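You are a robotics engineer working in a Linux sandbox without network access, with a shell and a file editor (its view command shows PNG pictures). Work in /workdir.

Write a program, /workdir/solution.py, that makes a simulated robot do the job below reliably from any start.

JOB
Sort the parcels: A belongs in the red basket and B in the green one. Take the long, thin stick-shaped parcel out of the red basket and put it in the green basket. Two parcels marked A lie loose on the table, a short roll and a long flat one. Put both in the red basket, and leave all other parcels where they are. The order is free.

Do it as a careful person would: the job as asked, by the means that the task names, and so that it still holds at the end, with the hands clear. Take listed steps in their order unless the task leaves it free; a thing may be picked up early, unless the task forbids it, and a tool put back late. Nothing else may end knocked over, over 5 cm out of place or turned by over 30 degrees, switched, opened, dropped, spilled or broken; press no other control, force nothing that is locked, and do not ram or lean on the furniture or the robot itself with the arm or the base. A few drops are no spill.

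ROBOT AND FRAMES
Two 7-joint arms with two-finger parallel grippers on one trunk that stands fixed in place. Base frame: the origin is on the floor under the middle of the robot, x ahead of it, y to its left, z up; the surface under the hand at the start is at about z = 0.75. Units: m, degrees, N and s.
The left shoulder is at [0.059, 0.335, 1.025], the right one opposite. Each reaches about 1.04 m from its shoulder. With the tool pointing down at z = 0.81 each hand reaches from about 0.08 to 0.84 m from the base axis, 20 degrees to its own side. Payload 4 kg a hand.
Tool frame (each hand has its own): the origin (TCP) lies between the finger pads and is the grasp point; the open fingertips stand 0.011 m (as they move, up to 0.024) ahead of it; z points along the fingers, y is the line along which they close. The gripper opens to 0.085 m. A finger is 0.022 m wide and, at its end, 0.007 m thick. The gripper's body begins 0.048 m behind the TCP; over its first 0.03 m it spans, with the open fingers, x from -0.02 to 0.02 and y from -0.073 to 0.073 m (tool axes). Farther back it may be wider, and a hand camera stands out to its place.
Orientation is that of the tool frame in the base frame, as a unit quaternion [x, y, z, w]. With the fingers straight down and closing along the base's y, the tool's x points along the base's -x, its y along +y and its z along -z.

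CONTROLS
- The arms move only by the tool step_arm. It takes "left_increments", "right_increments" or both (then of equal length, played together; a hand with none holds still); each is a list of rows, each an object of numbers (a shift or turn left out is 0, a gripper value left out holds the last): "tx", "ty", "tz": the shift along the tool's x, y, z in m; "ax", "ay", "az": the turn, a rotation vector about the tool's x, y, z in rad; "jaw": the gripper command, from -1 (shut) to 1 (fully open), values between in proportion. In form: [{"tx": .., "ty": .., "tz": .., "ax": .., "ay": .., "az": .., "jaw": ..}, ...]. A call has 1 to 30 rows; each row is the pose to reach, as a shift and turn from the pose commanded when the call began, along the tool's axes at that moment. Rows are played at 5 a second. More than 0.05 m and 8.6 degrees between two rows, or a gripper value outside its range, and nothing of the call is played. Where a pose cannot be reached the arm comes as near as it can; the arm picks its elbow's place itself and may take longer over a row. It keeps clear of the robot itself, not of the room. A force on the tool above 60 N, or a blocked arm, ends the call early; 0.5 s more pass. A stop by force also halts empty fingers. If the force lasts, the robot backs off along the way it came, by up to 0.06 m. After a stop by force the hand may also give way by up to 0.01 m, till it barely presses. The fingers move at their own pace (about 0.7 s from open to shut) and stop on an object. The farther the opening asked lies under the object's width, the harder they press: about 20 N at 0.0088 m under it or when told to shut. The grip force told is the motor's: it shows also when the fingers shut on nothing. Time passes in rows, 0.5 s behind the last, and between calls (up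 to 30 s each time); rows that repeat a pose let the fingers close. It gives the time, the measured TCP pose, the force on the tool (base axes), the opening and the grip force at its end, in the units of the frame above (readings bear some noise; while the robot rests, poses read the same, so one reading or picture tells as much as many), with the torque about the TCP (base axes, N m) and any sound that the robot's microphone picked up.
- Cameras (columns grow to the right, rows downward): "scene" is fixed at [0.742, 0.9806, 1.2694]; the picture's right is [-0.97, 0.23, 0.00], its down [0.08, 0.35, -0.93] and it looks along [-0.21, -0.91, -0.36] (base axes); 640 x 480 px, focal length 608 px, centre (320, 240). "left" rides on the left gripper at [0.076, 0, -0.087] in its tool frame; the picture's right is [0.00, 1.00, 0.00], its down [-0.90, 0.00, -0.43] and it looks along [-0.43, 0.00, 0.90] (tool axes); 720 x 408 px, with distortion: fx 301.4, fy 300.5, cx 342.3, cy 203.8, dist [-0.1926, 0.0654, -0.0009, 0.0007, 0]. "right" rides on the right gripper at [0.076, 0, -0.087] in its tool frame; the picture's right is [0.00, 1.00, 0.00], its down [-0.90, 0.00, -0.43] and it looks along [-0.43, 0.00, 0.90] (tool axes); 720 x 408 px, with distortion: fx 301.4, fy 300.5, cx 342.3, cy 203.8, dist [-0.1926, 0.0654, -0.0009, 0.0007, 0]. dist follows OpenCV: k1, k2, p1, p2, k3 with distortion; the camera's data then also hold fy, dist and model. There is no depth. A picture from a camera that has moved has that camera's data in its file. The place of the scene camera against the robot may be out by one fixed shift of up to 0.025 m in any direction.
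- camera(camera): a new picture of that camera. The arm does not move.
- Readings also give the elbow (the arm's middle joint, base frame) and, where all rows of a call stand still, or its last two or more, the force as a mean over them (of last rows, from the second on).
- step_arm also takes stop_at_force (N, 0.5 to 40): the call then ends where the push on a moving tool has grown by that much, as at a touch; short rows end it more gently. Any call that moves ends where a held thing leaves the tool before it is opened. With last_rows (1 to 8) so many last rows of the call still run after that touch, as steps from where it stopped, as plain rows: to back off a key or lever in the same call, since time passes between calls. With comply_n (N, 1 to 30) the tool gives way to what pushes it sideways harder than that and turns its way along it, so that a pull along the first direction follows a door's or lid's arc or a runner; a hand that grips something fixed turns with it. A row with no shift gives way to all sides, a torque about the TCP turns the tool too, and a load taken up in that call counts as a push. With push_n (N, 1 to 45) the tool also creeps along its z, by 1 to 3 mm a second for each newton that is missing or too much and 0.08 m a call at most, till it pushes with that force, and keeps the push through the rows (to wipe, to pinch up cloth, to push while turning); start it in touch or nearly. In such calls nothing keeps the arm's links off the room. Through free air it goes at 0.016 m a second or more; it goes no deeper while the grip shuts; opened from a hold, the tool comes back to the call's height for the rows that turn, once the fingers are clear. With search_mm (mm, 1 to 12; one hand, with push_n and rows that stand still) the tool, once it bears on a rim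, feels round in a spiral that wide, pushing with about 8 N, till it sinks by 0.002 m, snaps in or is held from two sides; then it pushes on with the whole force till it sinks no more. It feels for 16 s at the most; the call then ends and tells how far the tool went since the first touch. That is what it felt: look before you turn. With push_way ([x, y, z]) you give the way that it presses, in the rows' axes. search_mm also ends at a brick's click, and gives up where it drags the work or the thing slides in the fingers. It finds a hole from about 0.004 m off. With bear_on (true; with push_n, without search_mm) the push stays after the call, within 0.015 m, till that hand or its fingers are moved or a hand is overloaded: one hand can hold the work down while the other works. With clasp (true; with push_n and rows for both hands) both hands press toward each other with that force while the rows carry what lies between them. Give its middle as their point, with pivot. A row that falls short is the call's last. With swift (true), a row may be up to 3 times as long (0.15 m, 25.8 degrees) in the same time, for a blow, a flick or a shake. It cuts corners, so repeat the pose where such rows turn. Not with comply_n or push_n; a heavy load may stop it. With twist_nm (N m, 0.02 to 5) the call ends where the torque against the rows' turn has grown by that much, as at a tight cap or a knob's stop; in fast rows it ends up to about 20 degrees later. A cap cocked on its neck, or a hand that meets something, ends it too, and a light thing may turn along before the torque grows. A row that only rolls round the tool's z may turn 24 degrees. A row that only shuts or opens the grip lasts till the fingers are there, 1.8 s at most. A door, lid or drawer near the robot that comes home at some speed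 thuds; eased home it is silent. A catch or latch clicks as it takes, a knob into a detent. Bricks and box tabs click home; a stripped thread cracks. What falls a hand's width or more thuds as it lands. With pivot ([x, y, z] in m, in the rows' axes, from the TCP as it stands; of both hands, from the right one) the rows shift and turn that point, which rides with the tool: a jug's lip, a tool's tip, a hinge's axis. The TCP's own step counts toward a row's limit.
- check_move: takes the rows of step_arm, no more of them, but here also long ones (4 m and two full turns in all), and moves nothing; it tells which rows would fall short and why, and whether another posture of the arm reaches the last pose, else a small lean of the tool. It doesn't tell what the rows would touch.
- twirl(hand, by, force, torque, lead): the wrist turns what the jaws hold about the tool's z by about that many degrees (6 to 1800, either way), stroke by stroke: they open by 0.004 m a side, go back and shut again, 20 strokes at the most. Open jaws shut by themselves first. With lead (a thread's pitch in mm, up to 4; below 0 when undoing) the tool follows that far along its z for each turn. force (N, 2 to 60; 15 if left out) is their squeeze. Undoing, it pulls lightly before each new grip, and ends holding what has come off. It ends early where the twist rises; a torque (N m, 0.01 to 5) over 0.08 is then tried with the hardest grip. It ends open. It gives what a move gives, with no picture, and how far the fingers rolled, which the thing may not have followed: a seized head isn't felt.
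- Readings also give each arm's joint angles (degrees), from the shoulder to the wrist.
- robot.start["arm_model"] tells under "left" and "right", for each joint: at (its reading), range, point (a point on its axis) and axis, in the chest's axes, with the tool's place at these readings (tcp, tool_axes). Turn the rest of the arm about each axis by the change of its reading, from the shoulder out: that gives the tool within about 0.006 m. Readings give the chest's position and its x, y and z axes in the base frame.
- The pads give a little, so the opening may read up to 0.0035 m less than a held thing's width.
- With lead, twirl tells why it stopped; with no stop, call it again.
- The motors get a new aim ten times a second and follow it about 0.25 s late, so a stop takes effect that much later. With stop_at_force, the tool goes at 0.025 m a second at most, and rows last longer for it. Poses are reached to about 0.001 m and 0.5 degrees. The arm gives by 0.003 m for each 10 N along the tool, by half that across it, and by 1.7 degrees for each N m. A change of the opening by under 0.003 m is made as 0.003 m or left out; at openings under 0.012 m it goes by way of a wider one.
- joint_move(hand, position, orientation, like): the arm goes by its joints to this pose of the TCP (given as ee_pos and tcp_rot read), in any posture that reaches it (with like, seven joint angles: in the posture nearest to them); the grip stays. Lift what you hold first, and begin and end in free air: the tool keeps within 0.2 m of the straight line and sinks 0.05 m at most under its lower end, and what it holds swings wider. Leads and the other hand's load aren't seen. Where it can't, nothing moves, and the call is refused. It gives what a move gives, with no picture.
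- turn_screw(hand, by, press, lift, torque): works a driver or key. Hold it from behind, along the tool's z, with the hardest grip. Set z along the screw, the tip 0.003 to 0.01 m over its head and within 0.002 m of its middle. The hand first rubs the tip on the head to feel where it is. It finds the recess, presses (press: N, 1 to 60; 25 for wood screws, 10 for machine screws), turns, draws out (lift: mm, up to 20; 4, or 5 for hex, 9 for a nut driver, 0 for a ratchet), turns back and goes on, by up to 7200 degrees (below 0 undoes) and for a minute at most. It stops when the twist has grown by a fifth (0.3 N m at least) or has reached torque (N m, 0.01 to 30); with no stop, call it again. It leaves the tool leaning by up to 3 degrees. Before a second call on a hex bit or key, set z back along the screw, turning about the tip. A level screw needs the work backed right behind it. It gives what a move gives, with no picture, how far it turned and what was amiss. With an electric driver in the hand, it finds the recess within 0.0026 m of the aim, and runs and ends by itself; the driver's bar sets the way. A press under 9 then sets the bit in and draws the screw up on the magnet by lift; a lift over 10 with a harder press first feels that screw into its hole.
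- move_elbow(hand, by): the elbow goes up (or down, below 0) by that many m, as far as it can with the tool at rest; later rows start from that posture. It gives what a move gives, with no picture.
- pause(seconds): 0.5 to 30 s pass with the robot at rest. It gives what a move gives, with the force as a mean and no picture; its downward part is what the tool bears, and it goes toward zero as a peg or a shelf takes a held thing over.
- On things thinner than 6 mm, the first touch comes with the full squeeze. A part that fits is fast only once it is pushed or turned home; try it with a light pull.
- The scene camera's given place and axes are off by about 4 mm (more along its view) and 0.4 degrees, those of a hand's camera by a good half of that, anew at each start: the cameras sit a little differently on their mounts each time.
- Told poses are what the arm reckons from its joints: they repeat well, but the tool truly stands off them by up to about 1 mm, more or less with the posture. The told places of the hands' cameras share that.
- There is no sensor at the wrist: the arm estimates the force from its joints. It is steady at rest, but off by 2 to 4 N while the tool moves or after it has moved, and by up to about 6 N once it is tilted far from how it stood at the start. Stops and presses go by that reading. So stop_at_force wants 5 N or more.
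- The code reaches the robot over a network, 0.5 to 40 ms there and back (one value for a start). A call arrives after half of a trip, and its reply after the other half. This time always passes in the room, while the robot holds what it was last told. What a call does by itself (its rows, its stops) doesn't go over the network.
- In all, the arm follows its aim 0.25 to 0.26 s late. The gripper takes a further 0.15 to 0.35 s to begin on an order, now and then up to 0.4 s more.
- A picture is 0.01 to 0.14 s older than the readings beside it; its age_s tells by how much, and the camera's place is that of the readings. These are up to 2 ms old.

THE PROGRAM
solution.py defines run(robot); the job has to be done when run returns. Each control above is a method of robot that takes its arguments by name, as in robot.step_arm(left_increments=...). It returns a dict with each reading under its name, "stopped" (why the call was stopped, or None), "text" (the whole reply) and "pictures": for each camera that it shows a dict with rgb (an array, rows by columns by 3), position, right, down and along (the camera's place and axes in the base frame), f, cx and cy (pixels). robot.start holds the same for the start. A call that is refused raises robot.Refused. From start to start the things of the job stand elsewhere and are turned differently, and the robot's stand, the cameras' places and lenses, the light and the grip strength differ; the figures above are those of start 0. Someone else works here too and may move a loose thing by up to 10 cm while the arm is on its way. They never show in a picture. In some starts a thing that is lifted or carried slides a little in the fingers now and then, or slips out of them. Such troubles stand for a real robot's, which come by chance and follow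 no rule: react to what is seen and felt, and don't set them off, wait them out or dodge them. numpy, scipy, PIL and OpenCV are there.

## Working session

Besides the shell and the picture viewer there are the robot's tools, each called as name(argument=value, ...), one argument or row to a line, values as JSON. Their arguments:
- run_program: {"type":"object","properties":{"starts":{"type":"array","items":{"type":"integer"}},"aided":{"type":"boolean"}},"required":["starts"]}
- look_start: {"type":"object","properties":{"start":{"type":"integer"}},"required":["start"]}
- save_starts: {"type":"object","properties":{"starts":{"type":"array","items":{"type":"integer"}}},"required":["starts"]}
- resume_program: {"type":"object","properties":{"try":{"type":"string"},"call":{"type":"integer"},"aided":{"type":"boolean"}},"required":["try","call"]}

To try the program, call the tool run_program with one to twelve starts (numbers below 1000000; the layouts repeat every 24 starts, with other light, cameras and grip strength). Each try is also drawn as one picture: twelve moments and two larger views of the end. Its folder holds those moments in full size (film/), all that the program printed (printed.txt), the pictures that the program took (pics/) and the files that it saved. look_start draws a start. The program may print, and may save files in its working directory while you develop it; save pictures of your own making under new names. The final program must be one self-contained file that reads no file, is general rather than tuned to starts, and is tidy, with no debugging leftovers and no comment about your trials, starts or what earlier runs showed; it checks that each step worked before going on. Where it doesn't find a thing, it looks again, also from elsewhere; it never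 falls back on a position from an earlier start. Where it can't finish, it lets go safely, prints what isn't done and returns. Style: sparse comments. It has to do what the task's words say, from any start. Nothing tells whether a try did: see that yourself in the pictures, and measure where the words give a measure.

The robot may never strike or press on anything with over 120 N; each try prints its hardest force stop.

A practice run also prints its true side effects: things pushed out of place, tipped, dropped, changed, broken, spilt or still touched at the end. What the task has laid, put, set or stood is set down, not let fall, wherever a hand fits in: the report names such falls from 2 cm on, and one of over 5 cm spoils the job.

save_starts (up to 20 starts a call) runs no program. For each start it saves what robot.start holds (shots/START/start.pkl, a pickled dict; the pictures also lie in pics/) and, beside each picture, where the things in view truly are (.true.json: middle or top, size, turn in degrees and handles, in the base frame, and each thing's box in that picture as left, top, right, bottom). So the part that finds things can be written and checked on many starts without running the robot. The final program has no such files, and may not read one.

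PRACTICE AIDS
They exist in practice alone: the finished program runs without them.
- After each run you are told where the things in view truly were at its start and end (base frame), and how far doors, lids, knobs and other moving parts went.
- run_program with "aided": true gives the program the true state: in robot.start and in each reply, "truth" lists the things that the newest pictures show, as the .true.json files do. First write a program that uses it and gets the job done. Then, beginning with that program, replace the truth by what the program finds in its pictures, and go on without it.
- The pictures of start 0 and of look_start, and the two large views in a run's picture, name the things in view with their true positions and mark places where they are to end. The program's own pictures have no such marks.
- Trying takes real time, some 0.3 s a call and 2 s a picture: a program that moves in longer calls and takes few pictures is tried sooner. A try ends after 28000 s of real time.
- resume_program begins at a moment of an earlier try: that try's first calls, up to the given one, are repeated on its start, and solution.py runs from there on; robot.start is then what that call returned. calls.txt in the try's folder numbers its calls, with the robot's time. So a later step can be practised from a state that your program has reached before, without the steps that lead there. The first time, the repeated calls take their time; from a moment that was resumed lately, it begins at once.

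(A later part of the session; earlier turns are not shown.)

```bash
cd /workdir; ls; ls runs; ls runs/007_start0; cat runs/007_start0/log.txt | head -300
```

```text
dev
ls_true.py
pics
runs
shots
solution.py
start0
003_start0
004_start0
005_start0
005_start1
005_start10
005_start11
005_start2
005_start3
005_start4
005_start5
005_start6
005_start7
005_start8
005_start9
006_start12
006_start13
006_start14
006_start15
006_start16
006_start17
006_start18
006_start19
006_start20
006_start21
006_start22
006_start23
007_start0
calls.txt
film
film.png
log.txt
pics
printed.txt
solution.py
 = straighten left T(0.460,0.290,1.130 y0 l10) -> None 0.0s
 = straighten right T(0.460,-0.290,1.130 y0 l10) -> None 0.0s
## overview 0.000 call 2
   mv 3 18.1 {left:T(0.400,0.290,1.120 y0 l20),right:T(0.400,-0.290,1.120 y0 l20)} {left:0.085,right:0.085} {hold:2} -> T(0.400,0.290,1.120 y0 l20) F[0.2, -0.8, 2.5] w0.0851 g0.0 j[6, -10, -3, 106, 3, 65, -10] T(0.400,-0.290,1.120 y-0 l20) F[2.4, -0.4, 0.2] w0.0851 g0.0 j[8, -10, -2, 106, 3, 65, -10] 
   cam 4 left [0.441, 0.2894, 1.2283]
   cam 5 right [0.4407, -0.2905, 1.2263]
   mv 6 20.5 {left:T(0.660,0.290,1.120 y0 l34),right:T(0.660,-0.290,1.120 y0 l34)} {left:0.085,right:0.085} {hold:2} -> T(0.660,0.289,1.120 y-0 l34) F[-0.5, -0.5, 1.2] w0.0851 g0.2 j[5, 16, 0, 83, 4, 47, -7] T(0.661,-0.289,1.120 y0 l34) F[-0.7, -0.3, 0.1] w0.0851 g0.1 j[6, 17, 1, 83, 4, 47, -7] 
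   cam 7 left [0.6745, 0.2883, 1.2349]
   cam 8 right [0.6753, -0.2899, 1.2329]
## scan green call 8
   mv 9 23.3 {left:T(0.440,0.470,1.100 y0 l0)} {left:0.085} {} -> T(0.439,0.471,1.100 y-0 l0) F[0.0, 0.3, 1.4] w0.0851 g0.1 j[-17, 13, 5, 82, -1, 86, 22] 
   mv 10 25.4 {right:T(0.824,-0.264,1.005 y5 l34)} {right:0.085} {hold:2} -> T(0.823,-0.264,1.006 y5 l34) F[1.3, -1.6, -0.2] w0.0851 g0.1 j[4, 43, -1, 60, 2, 42, -1] 
   cam 11 right [0.8365, -0.2635, 1.1189]
   mv 12 26.8 {right:T(0.819,-0.214,1.005 y5 l34)} None {hold:2} -> T(0.819,-0.214,1.005 y6 l34) F[-0.7, -1.2, 0.8] w0.0851 g0.0 j[10, 43, 0, 59, 3, 44, -6] 
   cam 13 right [0.8331, -0.2133, 1.1183]
   mv 14 28.2 {right:T(0.868,-0.259,1.005 y5 l34)} None {hold:2} -> T(0.868,-0.259,1.005 y5 l34) F[-0.7, -2.3, 1.9] w0.0851 g0.0 j[4, 51, -2, 45, 1, 51, 0] 
   cam 15 right [0.8825, -0.2594, 1.1185]
   mv 16 29.7 {right:T(0.828,-0.313,1.005 y5 l34)} None {hold:2} -> T(0.828,-0.313,1.005 y5 l34) F[2.4, -0.1, -0.3] w0.0851 g0.0 j[-2, 43, -4, 59, 0, 43, 5] 
   cam 17 right [0.8416, -0.3125, 1.1187]
   mv 18 31.1 {right:T(0.779,-0.268,1.005 y5 l34)} None {hold:2} -> T(0.779,-0.268,1.006 y5 l34) F[0.5, -3.1, 0.1] w0.0851 g0.0 j[4, 37, -2, 72, 1, 37, -1] 
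   cam 19 right [0.7928, -0.268, 1.1188]
 = find_basket  -> P(0.879,-0.260,0.862 y48 s0.00) 0.2s
## scan red call 19
   mv 20 36.2 {right:T(0.440,-0.470,1.100 y0 l0)} {right:0.085} {} -> T(0.440,-0.470,1.102 y0 l0) F[0.7, -1.0, 1.3] w0.0851 g0.0 j[-19, 13, 2, 82, 0, 86, 21] 
   mv 21 39.3 {left:T(0.726,0.194,1.014 y-12 l18)} {left:0.085} {hold:2} -> T(0.727,0.196,1.013 y-11 l18) F[0.2, 0.1, 0.4] w0.0851 g0.1 j[10, 40, -2, 57, 1, 65, 0] 
   cam 22 left [0.7711, 0.1864, 1.1205]
   mv 23 40.7 {left:T(0.736,0.243,1.014 y-12 l18)} None {hold:2} -> T(0.736,0.243,1.015 y-12 l18) F[-0.3, -1.7, 1.1] w0.0851 g0.0 j[5, 40, -2, 56, 0, 65, 5] 
   cam 24 left [0.7794, 0.2331, 1.1217]
   mv 25 42.1 {left:T(0.770,0.185,1.014 y-12 l18)} None {hold:2} -> T(0.770,0.184,1.012 y-12 l18) F[1.2, -0.3, 0.6] w0.0851 g0.1 j[11, 49, -1, 40, 1, 73, 0] 
   cam 26 left [0.8144, 0.1737, 1.1193]
   mv 27 43.5 {left:T(0.716,0.145,1.014 y-12 l18)} None {hold:2} -> T(0.716,0.146,1.015 y-12 l18) F[-0.6, -1.9, 1.3] w0.0851 g0.1 j[16, 41, -1, 56, 2, 66, -6] 
   cam 28 left [0.7599, 0.1357, 1.1217]
   mv 29 45.0 {left:T(0.682,0.203,1.014 y-12 l18)} None {hold:2} -> T(0.683,0.203,1.013 y-12 l18) F[0.2, -1.6, 0.9] w0.0851 g0.1 j[10, 34, -2, 69, 1, 60, 0] 
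   cam 30 left [0.7264, 0.1933, 1.12]
 = find_basket  -> P(0.763,0.195,0.862 y89 s0.00) 0.2s
 = find_lying  -> [0.876,P(0.403,0.091,0.760 y97 s0.00)] 0.6s
 = find_lying  -> [0.998,P(0.406,0.089,0.760 y97 s0.00)] 0.6s
 = find_lying  -> [0.174,P(1.137,0.057,0.760 y90 s0.00)] 0.7s
 = find_lying  -> [0.202,P(1.141,-0.458,0.760 y90 s0.00)] 0.6s
 = find_lying  -> [0.799,P(0.539,-0.150,0.761 y73 s0.00)] 0.3s
 = find_lying  -> [0.915,P(0.541,-0.153,0.761 y73 s0.00)] 0.3s
 = find_lying  -> [0.136,P(0.762,-0.134,0.761 y110 s0.00)] 0.3s
 = find_lying  -> [0.510,P(0.541,-0.152,0.761 y73 s0.00)] 0.3s
## deliver stick call 30
 = find_ridge  -> [0.818,P(0.744,0.132,0.762 y161 s0.00)] 0.2s
 = locate stick -> P(0.744,0.132,0.766 y161 s0.00) 0.3s
 = grasp_options  -> <5> 0.6s
 = plan_carry  -> [inf,None] 0.0s
 = plan_carry  -> [3.992,[Grip(3.59 left T(-0.023,0.002,0.019 y179 l21) w0.042 ('stick', 'left', 180, 20)),P(0.530,0.148,0.762 y90 s0.00)]] 0.0s
## carry stick Grip(3.59 left T(-0.023,0.002,0.019 y179 l21) w0.042 ('stick', 'left', 180, 20)) P(0.530,0.148,0.762 y90 s0.00) call 30
   mv 31 55.0 {left:T(0.765,0.123,0.935 y-21 l21)} {left:0.042} {hold:2} -> T(0.765,0.123,0.934 y-21 l21) F[-1.6, -1.0, 1.6] w0.0426 g0.0 j[19, 50, 1, 53, 7, 57, -1] 
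   mv 32 56.5 {left:T(0.765,0.123,0.875 y-21 l21)} None {step:0.020,hold:2} -> T(0.764,0.123,0.875 y-21 l21) F[0.5, 0.4, 1.2] w0.0426 g0.1 j[20, 53, 1, 59, 8, 49, -2] 
   cam 33 left [0.7987, 0.0956, 0.9826]
 = find_lying  -> [0.574,P(0.744,0.135,0.766 y161 s0.00)] 0.0s
 = confirm stick [left] -> P(0.744,0.135,0.766 y161 s0.00) 0.1s
   mv 34 59.8 {left:T(0.765,0.125,0.820 y-21 l21)} {step:0.005,stop_at_force:7} -> T(0.765,0.125,0.820 y-21 l21) F[1.3, -0.7, 1.8] w0.0426 g0.0 j[20, 56, 1, 62, 8, 42, -3] 
   mv 35 61.9 {left:T(0.765,0.125,0.785 y-21 l21)} {step:0.005,stop_at_force:7} -> T(0.767,0.124,0.788 y-21 l22) F[-0.5, -1.8, 5.6] w0.0429 g0.0 j[20, 59, 2, 63, 8, 38, -4] 
   mv 36 64.2 {left:T(0.767,0.124,0.788 y-21 l22)} {left:0.000} {hold:5} -> T(0.766,0.125,0.787 y-20 l21) F[-0.6, -1.2, 4.2] w0.0304 g19.6 j[19, 59, 2, 63, 8, 38, -4] 
   mv 37 66.9 {left:T(0.766,0.125,0.935 y-20 l21)} None {step:0.015} -> T(0.765,0.125,0.933 y-20 l21) F[-0.3, -0.5, 1.0] w0.0304 g20.0 j[19, 50, 0, 54, 7, 56, -1] 
   mv 38 71.1 {left:T(0.528,0.125,0.935 y-91 l21)} None {step:0.025,turn:6,hold:2} -> T(0.528,0.125,0.935 y-91 l21) F[-0.2, -1.2, 0.9] w0.0304 g19.4 j[-12, 31, -37, 98, 2, 43, 71] 
## set_down left T(0.528,0.125,0.781 y-91 l21) call 38
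   mv 40 78.8 {left:T(0.528,0.125,0.779 y-91 l21)} {step:0.005,stop_at_force:6} -> T(0.528,0.125,0.783 y-91 l21) F[-0.4, -0.3, 2.2] w0.0304 g20.1 j[-7, 46, -30, 106, 9, 21, 71] stopped in row 3 (left hand): the force on the tool changed by as much as was asked; the c
   mv 41 79.8 {left:T(0.528,0.125,0.779 y-91 l21)} {step:0.005,stop_at_force:6} -> T(0.528,0.125,0.783 y-91 l21) F[0.0, -0.5, 0.6] w0.0304 g20.0 j[-7, 46, -30, 106, 9, 21, 71] stopped in row 2 (left hand): the force on the tool changed by as much as was asked; the c
   mv 42 81.9 {left:T(0.528,0.125,0.783 y-91 l21)} {left:0.046} {hold:5} -> T(0.528,0.125,0.783 y-91 l21) F[0.1, -0.4, 1.1] w0.0464 g0.0 j[-7, 46, -30, 106, 9, 21, 71] 
   mv 43 84.2 {left:T(0.528,0.125,0.935 y-91 l21)} None {step:0.020} -> T(0.528,0.125,0.935 y-91 l21) F[-0.4, 0.0, 0.5] w0.0464 g0.1 j[-13, 32, -38, 98, 3, 43, 70] 
   mv 44 87.4 {left:T(0.440,0.157,0.954 y-25 l18)} {left:0.085} {hold:2} -> T(0.440,0.157,0.954 y-25 l18) F[-0.1, 0.1, 2.0] w0.0851 g0.1 j[11, 11, -15, 117, 5, 35, -4] 
   cam 45 left [0.4804, 0.1376, 1.0609]
 = find_lying  -> [0.903,P(0.532,0.148,0.762 y89 s0.00)] 0.1s
 = locate stick -> P(0.532,0.148,0.762 y89 s0.00) 0.4s
 = grasp_options  -> <31> 0.6s
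 = plan_carry  -> [1.614,[Grip(0.88 right T(-0.006,0.002,0.016 y1 l21) w0.066 ('stick', 'right', 0, 20)),P(0.826,-0.283,0.766 y20 s0.00)]] 0.1s
 = plan_carry  -> [-2.886,None] 0.0s
## carry stick Grip(0.88 right T(-0.006,0.002,0.016 y1 l21) w0.066 ('stick', 'right', 0, 20)) P(0.826,-0.283,0.766 y20 s0.00) call 45
   mv 46 91.8 {left:T(0.440,0.470,1.100 y0 l0)} {left:0.085} {} -> T(0.439,0.471,1.099 y-0 l0) F[0.7, -0.2, 0.9] w0.0851 g0.0 j[-18, 13, 4, 82, -1, 85, 22] 
   mv 47 96.0 {right:T(0.519,0.112,0.935 y91 l21)} {right:0.066} {hold:2} -> T(0.520,0.112,0.935 y91 l21) F[0.6, -0.4, -0.3] w0.0665 g0.1 j[24, 40, -26, 77, 9, 47, 44] 
   mv 48 97.7 {right:T(0.519,0.112,0.862 y91 l21)} None {step:0.020,hold:2} -> T(0.519,0.111,0.862 y91 l21) F[0.6, 0.8, -0.4] w0.0665 g0.1 j[25, 45, -24, 83, 11, 37, 44] 
   cam 49 right [0.5069, 0.1519, 0.9672]
 = find_lying  -> [0.852,P(0.534,0.150,0.762 y89 s0.00)] 0.0s
 = confirm stick [right] -> P(0.534,0.150,0.762 y89 s0.00) 0.1s
   mv 50 100.9 {right:T(0.527,0.133,0.810 y90 l21)} {step:0.005,stop_at_force:7} -> T(0.528,0.133,0.811 y90 l21) F[0.4, -0.4, 0.9] w0.0661 g0.0 j[28, 52, -22, 80, 12, 33, 42] 
   mv 51 103.3 {right:T(0.532,0.144,0.778 y90 l21)} {step:0.005,stop_at_force:7} -> T(0.531,0.145,0.777 y90 l21) F[0.8, -1.2, 0.7] w0.0661 g0.0 j[29, 56, -21, 78, 12, 30, 42] 
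   mv 52 105.8 {right:T(0.531,0.145,0.777 y90 l21)} {right:0.000} {hold:5} -> T(0.531,0.145,0.779 y90 l21) F[2.3, 0.5, 3.3] w0.0293 g19.6 j[29, 55, -21, 78, 12, 30, 41] 
   mv 53 107.7 {right:T(0.520,0.111,0.872 y90 l21)} None {hold:0,step:0.015} -> T(0.520,0.111,0.871 y90 l21) F[1.4, -0.1, -1.3] w0.0293 g19.9 j[24, 45, -25, 82, 10, 38, 43] 
   mv 54 109.4 {right:T(0.520,0.111,0.935 y90 l21)} None {step:0.015} -> T(0.520,0.111,0.936 y90 l21) F[1.5, -1.3, -0.8] w0.0293 g20.2 j[24, 40, -26, 77, 9, 47, 43] 
   mv 55 114.3 {right:T(0.820,-0.283,0.935 y21 l21)} None {step:0.025,turn:6,hold:2} -> T(0.821,-0.283,0.933 y21 l21) F[0.0, -1.4, -1.5] w0.0293 g20.0 j[3, 54, -3, 45, 4, 60, 16] 
   cam 56 right [0.8549, -0.2575, 1.0388]
 = confirm_basket green right stick P(0.827,-0.283,0.917 y20 s-0.00) -> None 0.3s
## set_down right T(0.820,-0.283,0.782 y21 l21) call 56
   mv 58 122.1 {right:T(0.820,-0.283,0.780 y21 l21)} {step:0.005,stop_at_force:6} -> T(0.820,-0.283,0.782 y21 l21) F[1.0, -0.3, 1.9] w0.0293 g19.7 j[3, 62, -2, 56, 4, 40, 15] 
   mv 59 124.6 {right:T(0.820,-0.283,0.782 y21 l21)} {right:0.045} {hold:5} -> T(0.820,-0.283,0.782 y21 l21) F[0.0, 0.6, -0.3] w0.0456 g0.1 j[3, 62, -2, 56, 4, 40, 15] 
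   mv 60 127.0 {right:T(0.820,-0.283,0.935 y21 l21)} None {step:0.020} -> T(0.820,-0.282,0.933 y21 l21) F[-0.1, -1.4, -1.3] w0.0456 g0.0 j[3, 54, -3, 45, 4, 60, 16] 
## scan green call 60
   mv 61 128.7 {right:T(0.815,-0.265,1.005 y5 l34)} {right:0.085} {hold:2} -> T(0.815,-0.265,1.006 y5 l34) F[-0.4, 0.6, 0.0] w0.0851 g0.2 j[4, 42, 0, 63, 0, 42, 0] 
   cam 62 right [0.8287, -0.2649, 1.1185]
   mv 63 130.1 {right:T(0.810,-0.216,1.005 y5 l34)} None {hold:2} -> T(0.810,-0.215,1.006 y5 l34) F[0.0, -1.3, 1.1] w0.0851 g0.1 j[10, 42, 2, 62, 2, 43, -5] 
   cam 64 right [0.8251, -0.2153, 1.1184]
   mv 65 131.5 {right:T(0.859,-0.261,1.005 y5 l34)} None {hold:2} -> T(0.859,-0.262,1.005 y5 l34) F[0.6, 0.9, 1.1] w0.0851 g0.1 j[5, 49, 0, 49, 0, 48, 0] 
   cam 66 right [0.8729, -0.261, 1.1181]
   mv 67 132.9 {right:T(0.819,-0.315,1.005 y5 l34)} None {hold:2} -> T(0.819,-0.314,1.006 y5 l34) F[0.9, -0.2, -0.2] w0.0851 g0.0 j[-1, 42, -3, 62, -1, 43, 6] 
   cam 68 right [0.8335, -0.3135, 1.1188]
   mv 69 134.3 {right:T(0.770,-0.269,1.005 y5 l34)} None {hold:2} -> T(0.770,-0.269,1.006 y5 l34) F[1.0, -1.4, -0.2] w0.0851 g0.1 j[4, 35, -1, 74, 0, 36, 1] 
   cam 70 right [0.7837, -0.2691, 1.1189]
 = find_basket  -> P(0.879,-0.260,0.862 y48 s0.00) 0.2s
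 = find_ridge  -> [0.931,P(0.827,-0.286,0.762 y19 s0.00)] 0.3s
 = locate stick -> P(0.827,-0.286,0.766 y19 s0.00) 0.3s
## deliver roll call 70
## scan red call 70
   mv 71 139.5 {right:T(0.440,-0.470,1.100 y0 l0)} {right:0.085} {} -> T(0.440,-0.469,1.100 y-0 l0) F[0.3, -1.1, 0.2] w0.0851 g0.1 j[-18, 12, 3, 82, -1, 85, 21] 
   mv 72 142.4 {left:T(0.719,0.204,1.014 y-11 l18)} {left:0.085} {hold:2} -> T(0.720,0.205,1.015 y-11 l18) F[0.5, -0.6, 0.3] w0.0851 g0.1 j[9, 39, -3, 59, 2, 64, -1] 
   cam 73 left [0.764, 0.1958, 1.1215]
   mv 74 143.8 {left:T(0.728,0.253,1.014 y-11 l18)} None {hold:2} -> T(0.728,0.253,1.013 y-11 l18) F[-0.5, -1.4, 1.5] w0.0851 g0.1 j[4, 39, -3, 59, 1, 64, 4] 
   cam 75 left [0.7721, 0.2435, 1.1207]
   mv 76 145.2 {left:T(0.763,0.195,1.014 y-11 l18)} None {hold:2} -> T(0.762,0.195,1.013 y-11 l18) F[-0.3, -0.3, 1.2] w0.0851 g0.1 j[10, 47, -2, 44, 2, 71, 0] 
   cam 77 left [0.8065, 0.1846, 1.1201]
   mv 78 146.6 {left:T(0.709,0.155,1.014 y-11 l18)} None {hold:2} -> T(0.709,0.155,1.015 y-11 l18) F[0.5, 0.1, -0.2] w0.0851 g0.1 j[15, 39, -2, 59, 3, 64, -6] 
   cam 79 left [0.7531, 0.1458, 1.1219]
   mv 80 148.0 {left:T(0.675,0.212,1.014 y-11 l18)} None {hold:2} -> T(0.674,0.212,1.013 y-11 l18) F[-0.7, 0.4, 0.9] w0.0851 g0.0 j[9, 32, -3, 71, 2, 58, -1] 
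   cam 81 left [0.7188, 0.2032, 1.1204]
 = find_basket  -> P(0.763,0.195,0.862 y89 s0.00) 0.2s
   mv 82 152.7 {left:T(0.440,0.470,1.100 y0 l0)} {left:0.085} {} -> T(0.442,0.471,1.101 y-0 l0) F[-0.2, -0.9, -0.9] w0.0851 g0.1 j[-17, 13, 4, 82, -1, 86, 22] 
   mv 83 155.4 {right:T(0.498,-0.169,0.954 y21 l18)} {right:0.085} {hold:2} -> T(0.496,-0.168,0.954 y21 l18) F[-0.7, -1.8, 0.1] w0.0851 g0.0 j[11, 16, -11, 109, 6, 37, -5] 
   cam 84 right [0.5385, -0.1536, 1.0586]
 = find_lying  -> [0.903,P(0.540,-0.152,0.761 y73 s0.00)] 0.0s
 = locate roll -> P(0.540,-0.152,0.761 y73 s0.00) 0.2s
 = grasp_options  -> <31> 0.4s
 = plan_carry  -> [2.355,[Grip(0.28 left T(0.007,-0.000,0.018 y180 l20) w0.066 ('roll', 'left', 180, 20)),P(0.715,0.184,0.765 y-110 s0.00)]] 0.0s
 = plan_carry  -> [-0.145,None] 0.0s
## carry roll Grip(0.28 left T(0.007,-0.000,0.018 y180 l20) w0.066 ('roll', 'left', 180, 20)) P(0.715,0.184,0.765 y-110 s0.00) call 84
   mv 85 159.2 {right:T(0.440,-0.470,1.100 y0 l0)} {right:0.085} {} -> T(0.441,-0.472,1.100 y0 l0) F[-0.8, 0.7, -1.4] w0.0851 g0.0 j[-18, 13, 3, 82, -1, 85, 22] 
   mv 86 163.3 {left:T(0.551,-0.116,0.935 y-107 l20)} {left:0.066} {hold:2} -> T(0.550,-0.116,0.935 y-106 l20) F[-1.0, 1.3, 0.9] w0.0665 g0.0 j[23, 52, -28, 53, 4, 70, 66] 
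   mv 87 165.0 {left:T(0.551,-0.116,0.864 y-107 l20)} None {step:0.020,hold:2} -> T(0.551,-0.116,0.863 y-107 l20) F[0.2, 0.0, -0.4] w0.0665 g0.2 j[22, 56, -28, 60, 4, 60, 68] 
   cam 88 left [0.5381, -0.1549, 0.9717]
 = find_lying  -> [0.881,P(0.537,-0.150,0.761 y74 s0.00)] 0.0s
 = confirm roll [left] -> P(0.537,-0.150,0.761 y74 s0.00) 0.1s
   mv 89 168.1 {left:T(0.542,-0.132,0.812 y-106 l20)} {step:0.005,stop_at_force:7} -> T(0.543,-0.132,0.812 y-106 l20) F[-0.6, 0.8, 0.8] w0.0665 g0.1 j[24, 60, -27, 62, 5, 54, 67] 
   mv 90 170.4 {left:T(0.539,-0.143,0.779 y-106 l20)} {step:0.005,stop_at_force:7} -> T(0.539,-0.143,0.779 y-107 l20) F[-0.9, 0.9, 0.7] w0.0665 g0.1 j[25, 63, -26, 61, 6, 52, 67] 
   mv 91 172.9 {left:T(0.539,-0.143,0.779 y-107 l20)} {left:0.000} {hold:5} -> T(0.539,-0.143,0.779 y-106 l20) F[-0.8, 1.1, 0.7] w0.0293 g19.7 j[25, 63, -26, 61, 6, 52, 67] 
   mv 92 174.8 {left:T(0.549,-0.110,0.873 y-106 l20)} None {hold:0,step:0.015} -> T(0.548,-0.111,0.873 y-107 l20) F[-0.8, 0.6, -0.4] w0.0293 g19.8 j[21, 55, -28, 60, 4, 62, 68] 
   mv 93 176.6 {left:T(0.548,-0.111,0.935 y-107 l20)} None {step:0.015} -> T(0.548,-0.111,0.935 y-107 l20) F[-0.8, -0.2, -1.7] w0.0293 g20.2 j[22, 52, -28, 54, 4, 70, 66] 
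< truncated lines 182-224 >
...,0.187,0.954 y-19 l18) F[-0.8, -0.4, 1.5] w0.0851 g0.0 j[16, 12, -3, 114, 1, 36, 0] 
   cam 125 left [0.5156, 0.1711, 1.0608]
 = find_lying  -> [0.981,P(0.511,0.174,0.760 y94 s0.00)] 0.1s
 = locate flat -> P(0.511,0.174,0.760 y94 s0.00) 0.3s
 = plan_clasp  -> [{left:Grip(0.00 left T(0.124,0.000,0.014 y180 l0) w0.044 clasp),right:Grip(0.00 right T(-0.126,0.008,0.019 y-90 l24) w0.000 clasp)},P(0.699,0.212,0.795 y86 s0.00)] 3.9s
 = plan_slide  -> [0.555,[Grip(0.36 right T(-0.000,0.004,0.023 y-90 l15) w0.085 on top),.]] 0.2s
## slide flat Grip(0.36 right T(-0.000,0.004,0.023 y-90 l15) w0.085 on top) call 125
   mv 126 254.0 {left:T(0.440,0.470,1.100 y0 l0)} {left:0.085} {} -> T(0.441,0.471,1.100 y-0 l0) F[-0.4, -0.2, 0.1] w0.0851 g0.2 j[-11, 13, 12, 82, -3, 86, 23] 
   mv 127 258.3 {right:T(0.507,0.173,0.935 y4 l15)} {right:0.085} {hold:2} -> T(0.508,0.173,0.934 y4 l15) F[0.6, -1.9, 0.8] w0.0851 g0.0 j[48, 49, -12, 54, 22, 69, -59] 
   mv 128 260.0 {right:T(0.507,0.173,0.873 y4 l15)} None {step:0.020,hold:2} -> T(0.508,0.172,0.873 y3 l15) F[0.5, -0.6, -0.6] w0.0851 g0.1 j[48, 52, -13, 60, 25, 61, -63] 
   cam 129 right [0.5575, 0.1749, 0.976]
 = find_lying  -> [0.834,P(0.512,0.171,0.760 y93 s0.00)] 0.1s
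 = confirm flat [right] -> P(0.512,0.171,0.760 y93 s0.00) 0.1s
   mv 130 264.7 {right:T(0.508,0.171,0.778 y3 l15)} {step:0.005,stop_at_force:6} -> T(0.507,0.173,0.783 y4 l15) F[1.5, -0.3, 0.9] w0.0851 g0.0 j[49, 58, -10, 65, 27, 50, -66] stopped in row 20 (right hand): the force on the tool changed by as much as was asked; the
   mv 131 265.9 {right:T(0.508,0.171,0.778 y3 l15)} {step:0.005,stop_at_force:6} -> T(0.507,0.172,0.783 y4 l15) F[1.0, -1.7, 1.6] w0.0851 g0.0 j[49, 58, -10, 65, 26, 50, -66] stopped in row 3 (right hand): the force on the tool changed by as much as was asked; the 
   mv 132 266.9 {right:T(0.513,0.172,0.783 y4 l15)} None {step:0.015,turn:4.500,push_n:8,push_way:[-0.258,0.002,0.966]} -> T(0.513,0.173,0.783 y3 l15) F[-2.6, 0.0, 5.3] w0.0855 g0.1 j[48, 58, -10, 64, 26, 51, -65] 
   mv 133 268.2 {right:T(0.513,0.172,0.783 y-4 l15)} None {step:0.015,turn:4.500,push_n:8,push_way:[-0.260,0.002,0.966]} -> T(0.516,0.172,0.783 y-4 l15) F[0.2, -1.3, 7.9] w0.0855 g0.0 j[50, 59, -8, 61, 25, 54, -71] 
   mv 134 270.3 {right:T(0.516,0.172,0.935 y-4 l15)} None {step:0.025} -> T(0.513,0.172,0.929 y-4 l15) F[-0.2, -1.3, -0.1] w0.0851 g0.2 j[50, 51, -9, 52, 21, 71, -65] 
   mv 135 271.2 {right:T(0.513,0.172,0.935 y-4 l15)} None {} -> T(0.514,0.173,0.935 y-4 l15) F[1.0, -0.5, -0.8] w0.0851 g0.1 j[50, 51, -9, 51, 21, 72, -65] 
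   mv 136 275.5 {right:T(0.440,-0.470,1.100 y0 l0)} {right:0.085} {} -> T(0.438,-0.470,1.101 y-0 l0) F[0.2, -1.6, -2.4] w0.0851 g0.2 j[-21, 12, 0, 82, 0, 85, 20] 
   mv 137 278.3 {left:T(0.474,0.187,0.954 y-19 l18)} {left:0.085} {hold:2} -> T(0.473,0.187,0.954 y-19 l18) F[-0.8, 0.5, 1.4] w0.0851 g0.1 j[15, 12, -4, 114, 1, 35, -1] 
   cam 138 left [0.5157, 0.1714, 1.0605]
 = find_lying  -> [0.980,P(0.514,0.174,0.760 y95 s0.00)] 0.2s
 = locate flat -> P(0.514,0.174,0.760 y95 s0.00) 0.4s
 = plan_clasp  -> [{left:Grip(0.00 left T(0.124,0.000,0.014 y180 l0) w0.044 clasp),right:Grip(0.00 right T(-0.126,0.008,0.019 y-90 l24) w0.000 clasp)},P(0.699,0.212,0.795 y86 s0.00)] 4.0s
 = plan_slide  -> [0.552,[Grip(0.36 right T(-0.000,0.004,0.023 y-90 l15) w0.085 on top),.]] 0.2s
## slide flat Grip(0.36 right T(-0.000,0.004,0.023 y-90 l15) w0.085 on top) call 138
   mv 139 285.9 {left:T(0.440,0.470,1.100 y0 l0)} {left:0.085} {} -> T(0.440,0.470,1.101 y-0 l0) F[0.2, -1.3, 0.5] w0.0851 g0.1 j[-12, 12, 11, 82, -2, 85, 23] 
   mv 140 290.2 {right:T(0.511,0.174,0.935 y5 l15)} {right:0.085} {hold:2} -> T(0.509,0.174,0.936 y5 l15) F[-1.1, -1.3, 0.3] w0.0851 g0.1 j[49, 49, -11, 55, 22, 69, -57] 
   mv 141 291.9 {right:T(0.511,0.174,0.873 y5 l15)} None {step:0.020,hold:2} -> T(0.511,0.174,0.873 y5 l15) F[0.7, -0.3, 0.4] w0.0851 g0.2 j[49, 52, -10, 60, 22, 60, -59] 
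   cam 142 right [0.5609, 0.1771, 0.9757]
 = find_lying  -> [0.834,P(0.515,0.171,0.760 y94 s0.00)] 0.1s
 = confirm flat [right] -> P(0.515,0.171,0.760 y94 s0.00) 0.1s
   mv 143 296.7 {right:T(0.511,0.171,0.778 y4 l15)} {step:0.005,stop_at_force:6} -> T(0.512,0.172,0.783 y5 l15) F[0.8, -0.3, 2.8] w0.0851 g0.0 j[49, 58, -9, 65, 25, 50, -63] stopped in row 20 (right hand): the force on the tool changed by as much as was asked; the
   mv 144 297.8 {right:T(0.511,0.171,0.778 y4 l15)} {step:0.005,stop_at_force:6} -> T(0.513,0.172,0.783 y4 l15) F[0.8, -1.7, 7.5] w0.0855 g0.2 j[49, 58, -9, 65, 25, 50, -64] 
   mv 145 299.1 {right:T(0.513,0.172,0.783 y-4 l15)} None {step:0.015,turn:4.500,push_n:8,push_way:[-0.264,0.002,0.965]} -> T(0.514,0.172,0.783 y-4 l15) F[0.6, -2.0, 7.6] w0.0855 g0.4 j[50, 59, -7, 62, 23, 53, -70] 
   mv 146 301.2 {right:T(0.514,0.172,0.935 y-4 l15)} None {step:0.025} -> T(0.512,0.172,0.929 y-4 l15) F[1.4, 0.3, 0.2] w0.0851 g0.0 j[50, 50, -8, 52, 20, 71, -64] 
   mv 147 302.2 {right:T(0.512,0.172,0.935 y-4 l15)} None {} -> T(0.512,0.172,0.936 y-4 l15) F[-0.1, -1.0, -1.0] w0.0851 g0.1 j[50, 50, -8, 51, 20, 72, -64] 
   mv 148 306.3 {right:T(0.440,-0.470,1.100 y0 l0)} {right:0.085} {} -> T(0.438,-0.470,1.102 y-0 l0) F[0.6, -0.9, -1.5] w0.0851 g0.0 j[-19, 12, 2, 82, 0, 85, 21] 
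   mv 149 309.0 {left:T(0.474,0.187,0.954 y-19 l18)} {left:0.085} {hold:2} -> T(0.474,0.187,0.954 y-20 l18) F[-0.4, -0.2, 0.2] w0.0851 g0.1 j[14, 13, -5, 114, 1, 36, -1] 
   cam 150 left [0.5164, 0.1713, 1.0608]
 = find_lying  -> [0.979,P(0.512,0.175,0.760 y93 s0.00)] 0.2s
 = locate flat -> P(0.512,0.175,0.760 y93 s0.00) 0.4s
 = plan_clasp  -> [{left:Grip(0.00 left T(0.124,0.000,0.014 y180 l0) w0.044 clasp),right:Grip(0.00 right T(-0.126,0.008,0.019 y-90 l24) w0.000 clasp)},P(0.699,0.212,0.795 y86 s0.00)] 3.9s
 = plan_slide  -> [0.570,[Grip(0.36 right T(-0.000,0.004,0.023 y-90 l15) w0.085 on top),.]] 0.2s
## slide flat Grip(0.36 right T(-0.000,0.004,0.023 y-90 l15) w0.085 on top) call 150
   mv 151 316.4 {left:T(0.440,0.470,1.100 y0 l0)} {left:0.085} {} -> T(0.439,0.470,1.100 y0 l0) F[-0.7, -0.6, -0.1] w0.0851 g0.1 j[-12, 12, 10, 83, -2, 85, 23] 
   mv 152 320.8 {right:T(0.508,0.175,0.935 y3 l15)} {right:0.085} {hold:2} -> T(0.509,0.175,0.935 y3 l15) F[-1.0, -1.2, 0.5] w0.0851 g0.0 j[50, 49, -10, 54, 21, 69, -59] 
   mv 153 322.5 {right:T(0.508,0.175,0.873 y3 l15)} None {step:0.020,hold:2} -> T(0.508,0.175,0.874 y3 l15) F[1.5, -1.2, 0.9] w0.0851 g0.1 j[50, 52, -9, 60, 22, 61, -61] 
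   cam 154 right [0.558, 0.1766, 0.9757]
 = find_lying  -> [0.845,P(0.512,0.173,0.760 y93 s0.00)] 0.1s
 = confirm flat [right] -> P(0.512,0.173,0.760 y93 s0.00) 0.1s
   mv 155 327.5 {right:T(0.509,0.173,0.778 y3 l15)} {step:0.005,stop_at_force:6} -> T(0.509,0.173,0.783 y3 l15) F[-0.5, 0.2, 1.0] w0.0851 g0.1 j[50, 58, -7, 64, 23, 50, -64] stopped in row 21 (right hand): the force on the tool changed by as much as was asked; the
   mv 156 328.6 {right:T(0.509,0.173,0.778 y3 l15)} {step:0.005,stop_at_force:6} -> T(0.509,0.173,0.783 y3 l15) F[-0.2, -0.2, 0.8] w0.0851 g0.0 j[50, 58, -7, 64, 23, 50, -64] stopped in row 2 (right hand): the force on the tool changed by as much as was asked; the 
   mv 157 329.5 {right:T(0.513,0.172,0.783 y3 l15)} None {step:0.015,turn:4.500,push_n:8,push_way:[-0.258,-0.000,0.966]} -> T(0.514,0.173,0.783 y3 l15) F[-2.7, -1.0, 6.7] w0.0855 g0.0 j[50, 58, -7, 64, 23, 50, -64] 
   mv 158 330.6 {right:T(0.513,0.172,0.783 y-4 l15)} None {step:0.015,turn:4.500,push_n:8,push_way:[-0.262,-0.000,0.965]} -> T(0.514,0.173,0.783 y-4 l15) F[-1.4, -1.9, 9.1] w0.0855 g0.4 j[52, 59, -4, 62, 21, 52, -69] 
   mv 159 332.8 {right:T(0.514,0.173,0.935 y-4 l15)} None {step:0.025} -> T(0.514,0.172,0.929 y-4 l15) F[-1.0, -1.3, 0.5] w0.0851 g0.0 j[51, 50, -6, 52, 18, 70, -64] 
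   mv 160 333.7 {right:T(0.514,0.172,0.935 y-4 l15)} None {} -> T(0.514,0.172,0.935 y-4 l15) F[0.7, 0.7, -1.1] w0.0851 g0.2 j[51, 50, -6, 52, 18, 71, -63] 
   mv 161 338.0 {right:T(0.440,-0.470,1.100 y0 l0)} {right:0.085} {} -> T(0.439,-0.470,1.100 y-0 l0) F[0.3, -0.8, 0.6] w0.0851 g0.1 j[-16, 12, 6, 82, -1, 85, 22] 
   mv 162 340.5 {left:T(0.474,0.187,0.954 y-19 l18)} {left:0.085} {hold:2} -> T(0.474,0.187,0.954 y-19 l18) F[1.1, -0.8, 1.4] w0.0851 g0.0 j[14, 13, -6, 114, 2, 35, -1] 
   cam 163 left [0.5162, 0.1714, 1.0607]
 = find_lying  -> [0.989,P(0.514,0.175,0.760 y92 s0.00)] 0.2s
 = locate flat -> P(0.514,0.175,0.760 y92 s0.00) 0.4s
 = plan_clasp  -> [{left:Grip(0.00 left T(0.124,0.000,0.014 y180 l0) w0.044 clasp),right:Grip(0.00 right T(-0.126,0.008,0.019 y-90 l24) w0.000 clasp)},P(0.699,0.212,0.795 y86 s0.00)] 4.4s
## carry_flat {left:Grip(0.00 left T(0.124,0.000,0.014 y180 l0) w0.044 clasp),right:Grip(0.00 right T(-0.126,0.008,0.019 y-90 l24) w0.000 clasp)} P(0.699,0.212,0.795 y86 s0.00) call 163
   mv 164 349.5 {left:T(0.510,0.312,0.935 y-88 l0),right:T(0.510,0.037,0.935 y2 l24)} {left:0.044,right:0.000} {hold:2} -> T(0.509,0.312,0.934 y-88 l0) F[-1.1, -0.4, 1.1] w0.0445 g0.1 j[-10, 27, -18, 95, 9, 60, 78] T(0.510,0.037,0.932 y2 l24) F[0.3, -1.7, 0.0] w0.0 g9.9 j[44, 32, -6, 90, 30, 45, -66] 
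   mv 165 351.0 {left:T(0.510,0.312,0.884 y-88 l0),right:T(0.510,0.037,0.889 y2 l24)} None {step:0.020,hold:2} -> T(0.510,0.311,0.884 y-88 l0) F[0.4, -0.5, 0.4] w0.0445 g0.0 j[-9, 30, -17, 99, 11, 52, 76] T(0.510,0.037,0.889 y1 l24) F[0.9, -1.4, 0.3] w0.0 g10.6 j[46, 35, -4, 94, 32, 39, -70] 
   cam 166 left [0.511, 0.2354, 0.9718]
   cam 167 right [0.5437, 0.0358, 0.9981]
 = find_lying  -> [0.762,P(0.515,0.175,0.760 y92 s0.00)] 0.1s
 = confirm flat [left,right] -> P(0.515,0.175,0.760 y92 s0.00) 0.2s
   mv 168 355.2 {left:T(0.511,0.311,0.809 y-88 l0),right:T(0.512,0.037,0.814 y2 l24)} {step:0.005,stop_at_force:7} -> T(0.510,0.312,0.809 y-88 l0) F[0.7, -0.2, 0.4] w0.0445 g0.0 j[-8, 38, -14, 104, 14, 40, 73] T(0.511,0.037,0.814 y2 l24) F[0.0, 0.2, 1.3] w0.0 g10.4 j[49, 42, 2, 97, 36, 28, -76] 
   mv 169 357.5 {left:T(0.511,0.311,0.774 y-88 l0),right:T(0.512,0.037,0.779 y2 l24)} {step:0.005,stop_at_force:7} -> T(0.511,0.311,0.775 y-88 l0) F[0.6, -0.2, 0.9] w0.0445 g0.0 j[-7, 42, -13, 105, 15, 35, 72] T(0.512,0.036,0.779 y2 l24) F[-0.7, -1.1, 2.2] w0.0 g10.8 j[50, 46, 4, 98, 37, 24, -78] 
   mv 170 359.4 {left:T(0.511,0.301,0.774 y-88 l0),right:T(0.512,0.047,0.779 y2 l24)} None {step:0.002} -> T(0.511,0.302,0.774 y-88 l0) F[0.2, -0.7, -0.3] w0.0445 g0.2 j[-5, 42, -13, 105, 15, 35, 71] T(0.512,0.047,0.778 y2 l24) F[-0.2, -2.2, 0.6] w0.0 g10.8 j[52, 47, 5, 97, 37, 24, -79] 
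   mv 171 361.4 {left:T(0.511,0.302,0.774 y-88 l0),right:T(0.512,0.047,0.778 y2 l24)} {hold:6,clasp:True,push_n:15} -> T(0.511,0.299,0.774 y-88 l1) F[-0.6, 13.8, 1.2] w0.0445 g0.8 j[-4, 42, -12, 104, 15, 36, 70] T(0.514,0.048,0.779 y2 l24) F[-0.9, -15.9, 3.4] w0.0 g10.4 j[52, 47, 4, 95, 36, 26, -79] 
   mv 172 363.3 {left:T(0.510,0.299,0.786 y-88 l1),right:T(0.513,0.049,0.791 y2 l24)} {step:0.004,hold:3,clasp:True,push_n:15} -> T(0.509,0.298,0.786 y-87 l1) F[-1.0, 13.0, 0.1] w0.0445 g0.1 j[-4, 40, -13, 104, 15, 37, 70] T(0.513,0.048,0.787 y2 l24) F[-0.2, -14.5, -1.7] w0.0 g10.8 j[52, 46, 4, 95, 36, 27, -78] 
   mv 173 366.8 {left:T(0.509,0.299,0.921 y-87 l1),right:T(0.513,0.049,0.922 y2 l24)} {step:0.012,hold:3,clasp:True,push_n:15} -> T(0.510,0.299,0.921 y-88 l1) F[0.9, 14.7, -2.1] w0.0445 g0.1 j[-8, 28, -18, 96, 10, 58, 74] T(0.513,0.049,0.923 y2 l24) F[0.8, -15.3, -1.6] w0.0 g10.1 j[47, 34, -3, 88, 29, 45, -66] 
   mv 174 370.9 {left:T(0.707,0.336,0.920 y-94 l1),right:T(0.683,0.086,0.923 y-5 l24)} {step:0.014,hold:3,clasp:True,push_n:15} -> T(0.707,0.337,0.920 y-94 l1) F[1.9, 13.2, -0.6] w0.0445 g0.6 j[-6, 54, -16, 45, 14, 82, 88] T(0.684,0.088,0.924 y-5 l24) F[-1.4, -14.8, -0.3] w0.0 g10.2 j[40, 56, -3, 43, 23, 65, -53] 
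   cam 175 right [0.7171, 0.0858, 1.0331]
 = confirm_basket red right flat P(0.700,0.213,0.905 y86 s0.00) -> None 0.2s
   mv 176 375.1 {left:T(0.707,0.336,0.816 y-94 l1),right:T(0.684,0.086,0.820 y-5 l24)} {step:0.008,hold:3,clasp:True,push_n:15} -> T(0.707,0.336,0.816 y-94 l1) F[1.2, 14.5, -0.6] w0.0445 g0.2 j[-6, 59, -15, 55, 15, 68, 86] T(0.683,0.086,0.818 y-5 l24) F[-2.1, -15.8, 2.0] w0.0 g10.9 j[40, 62, -1, 52, 24, 52, -58] 
## unclasp 0.754 call 176
   mv 177 377.0 {left:T(0.707,0.336,0.780 y-94 l1),right:T(0.683,0.086,0.782 y-5 l24)} {step:0.003,stop_at_force:7} -> T(0.707,0.336,0.804 y-94 l1) F[0.4, -0.7, 0.1] w0.0445 g0.2 j[-6, 60, -15, 56, 15, 66, 86] T(0.684,0.087,0.813 y-5 l24) F[1.1, -1.3, -0.8] w0.0 g10.5 j[41, 62, -1, 52, 24, 52, -58] stopped in row 7 (right hand): the force on the tool changed by as much as was asked; the 
   mv 178 378.9 {left:T(0.708,0.342,0.804 y-94 l1),right:T(0.684,0.081,0.813 y-5 l24)} {step:0.001} -> T(0.708,0.342,0.803 y-94 l1) F[0.0, -1.8, -0.4] w0.0445 g0.0 j[-7, 60, -15, 55, 15, 66, 86] T(0.683,0.081,0.812 y-5 l24) F[0.4, 0.0, -0.6] w0.0 g10.1 j[40, 61, -1, 54, 24, 51, -58] 
   mv 179 381.4 {left:T(0.708,0.342,0.935 y-94 l1),right:T(0.683,0.081,0.935 y-5 l24)} None {step:0.015} -> T(0.707,0.343,0.935 y-94 l1) F[-0.5, 0.8, -0.9] w0.0445 g0.0 j[-6, 54, -16, 44, 14, 84, 88] T(0.684,0.081,0.935 y-5 l24) F[-1.3, -0.7, -0.5] w0.0 g10.7 j[40, 55, -2, 44, 22, 65, -52] 
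## scan red call 179
   mv 180 385.4 {right:T(0.440,-0.470,1.100 y0 l0)} {right:0.085} {} -> T(0.439,-0.470,1.099 y0 l0) F[-1.0, -0.8, -0.2] w0.0847 g0.0 j[-21, 12, 0, 82, 0, 85, 20] 
   mv 181 388.9 {left:T(0.719,0.204,1.014 y-11 l18)} {left:0.085} {hold:2} -> T(0.719,0.203,1.014 y-11 l18) F[0.0, -1.4, 1.0] w0.0851 g0.1 j[11, 39, 0, 59, 0, 64, 0] 
   cam 182 left [0.7628, 0.1934, 1.1214]
   mv 183 390.3 {left:T(0.728,0.253,1.014 y-11 l18)} None {hold:2} -> T(0.728,0.254,1.014 y-11 l18) F[-1.7, -1.5, 0.8] w0.0851 g0.2 j[5, 39, -1, 59, -1, 64, 6] 
   cam 184 left [0.772, 0.2446, 1.1207]
   mv 185 391.7 {left:T(0.763,0.195,1.014 y-11 l18)} None {hold:2} -> T(0.762,0.195,1.013 y-11 l18) F[-0.4, -0.1, 1.2] w0.0851 g0.1 j[11, 47, 0, 44, 0, 71, 0] 
   cam 186 left [0.8067, 0.1852, 1.1196]
   mv 187 393.1 {left:T(0.709,0.155,1.014 y-11 l18)} None {hold:2} -> T(0.710,0.155,1.015 y-11 l18) F[-0.6, 0.0, 1.2] w0.0851 g0.0 j[16, 39, 0, 58, 1, 64, -5] 
   cam 188 left [0.7537, 0.1453, 1.1218]
   mv 189 394.5 {left:T(0.674,0.213,1.014 y-11 l18)} None {hold:2} -> T(0.673,0.212,1.013 y-11 l18) F[-0.6, -0.5, 0.6] w0.0851 g0.1 j[10, 32, -1, 72, 0, 58, 0] 
   cam 190 left [0.7173, 0.2028, 1.1197]
 = find_basket  -> P(0.763,0.195,0.862 y89 s0.00) 0.2s
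 = find_lying  -> [0.498,P(0.692,0.211,0.769 y85 s0.00)] 0.1s
 = find_lying  -> [0.801,P(0.696,0.208,0.787 y85 s0.00)] 0.1s
 = find_lying  -> [0.559,P(0.699,0.201,0.805 y85 s0.00)] 0.1s
 = find_lying  -> [0.486,P(0.699,0.194,0.823 y87 s0.00)] 0.1s
 = find_lying  -> [0.546,P(0.706,0.187,0.841 y89 s0.00)] 0.1s
 = locate flat -> P(0.696,0.208,0.787 y85 s0.00) 0.6s
## withdraw  call 190
   mv 191 399.9 {left:T(0.440,0.470,1.100 y0 l0)} {left:0.085} {} -> T(0.440,0.470,1.102 y0 l0) F[1.4, 0.7, 0.6] w0.0851 g0.0 j[-15, 12, 7, 82, -1, 86, 22] 
END elbow -0.3701 cpu 54.331650628
```

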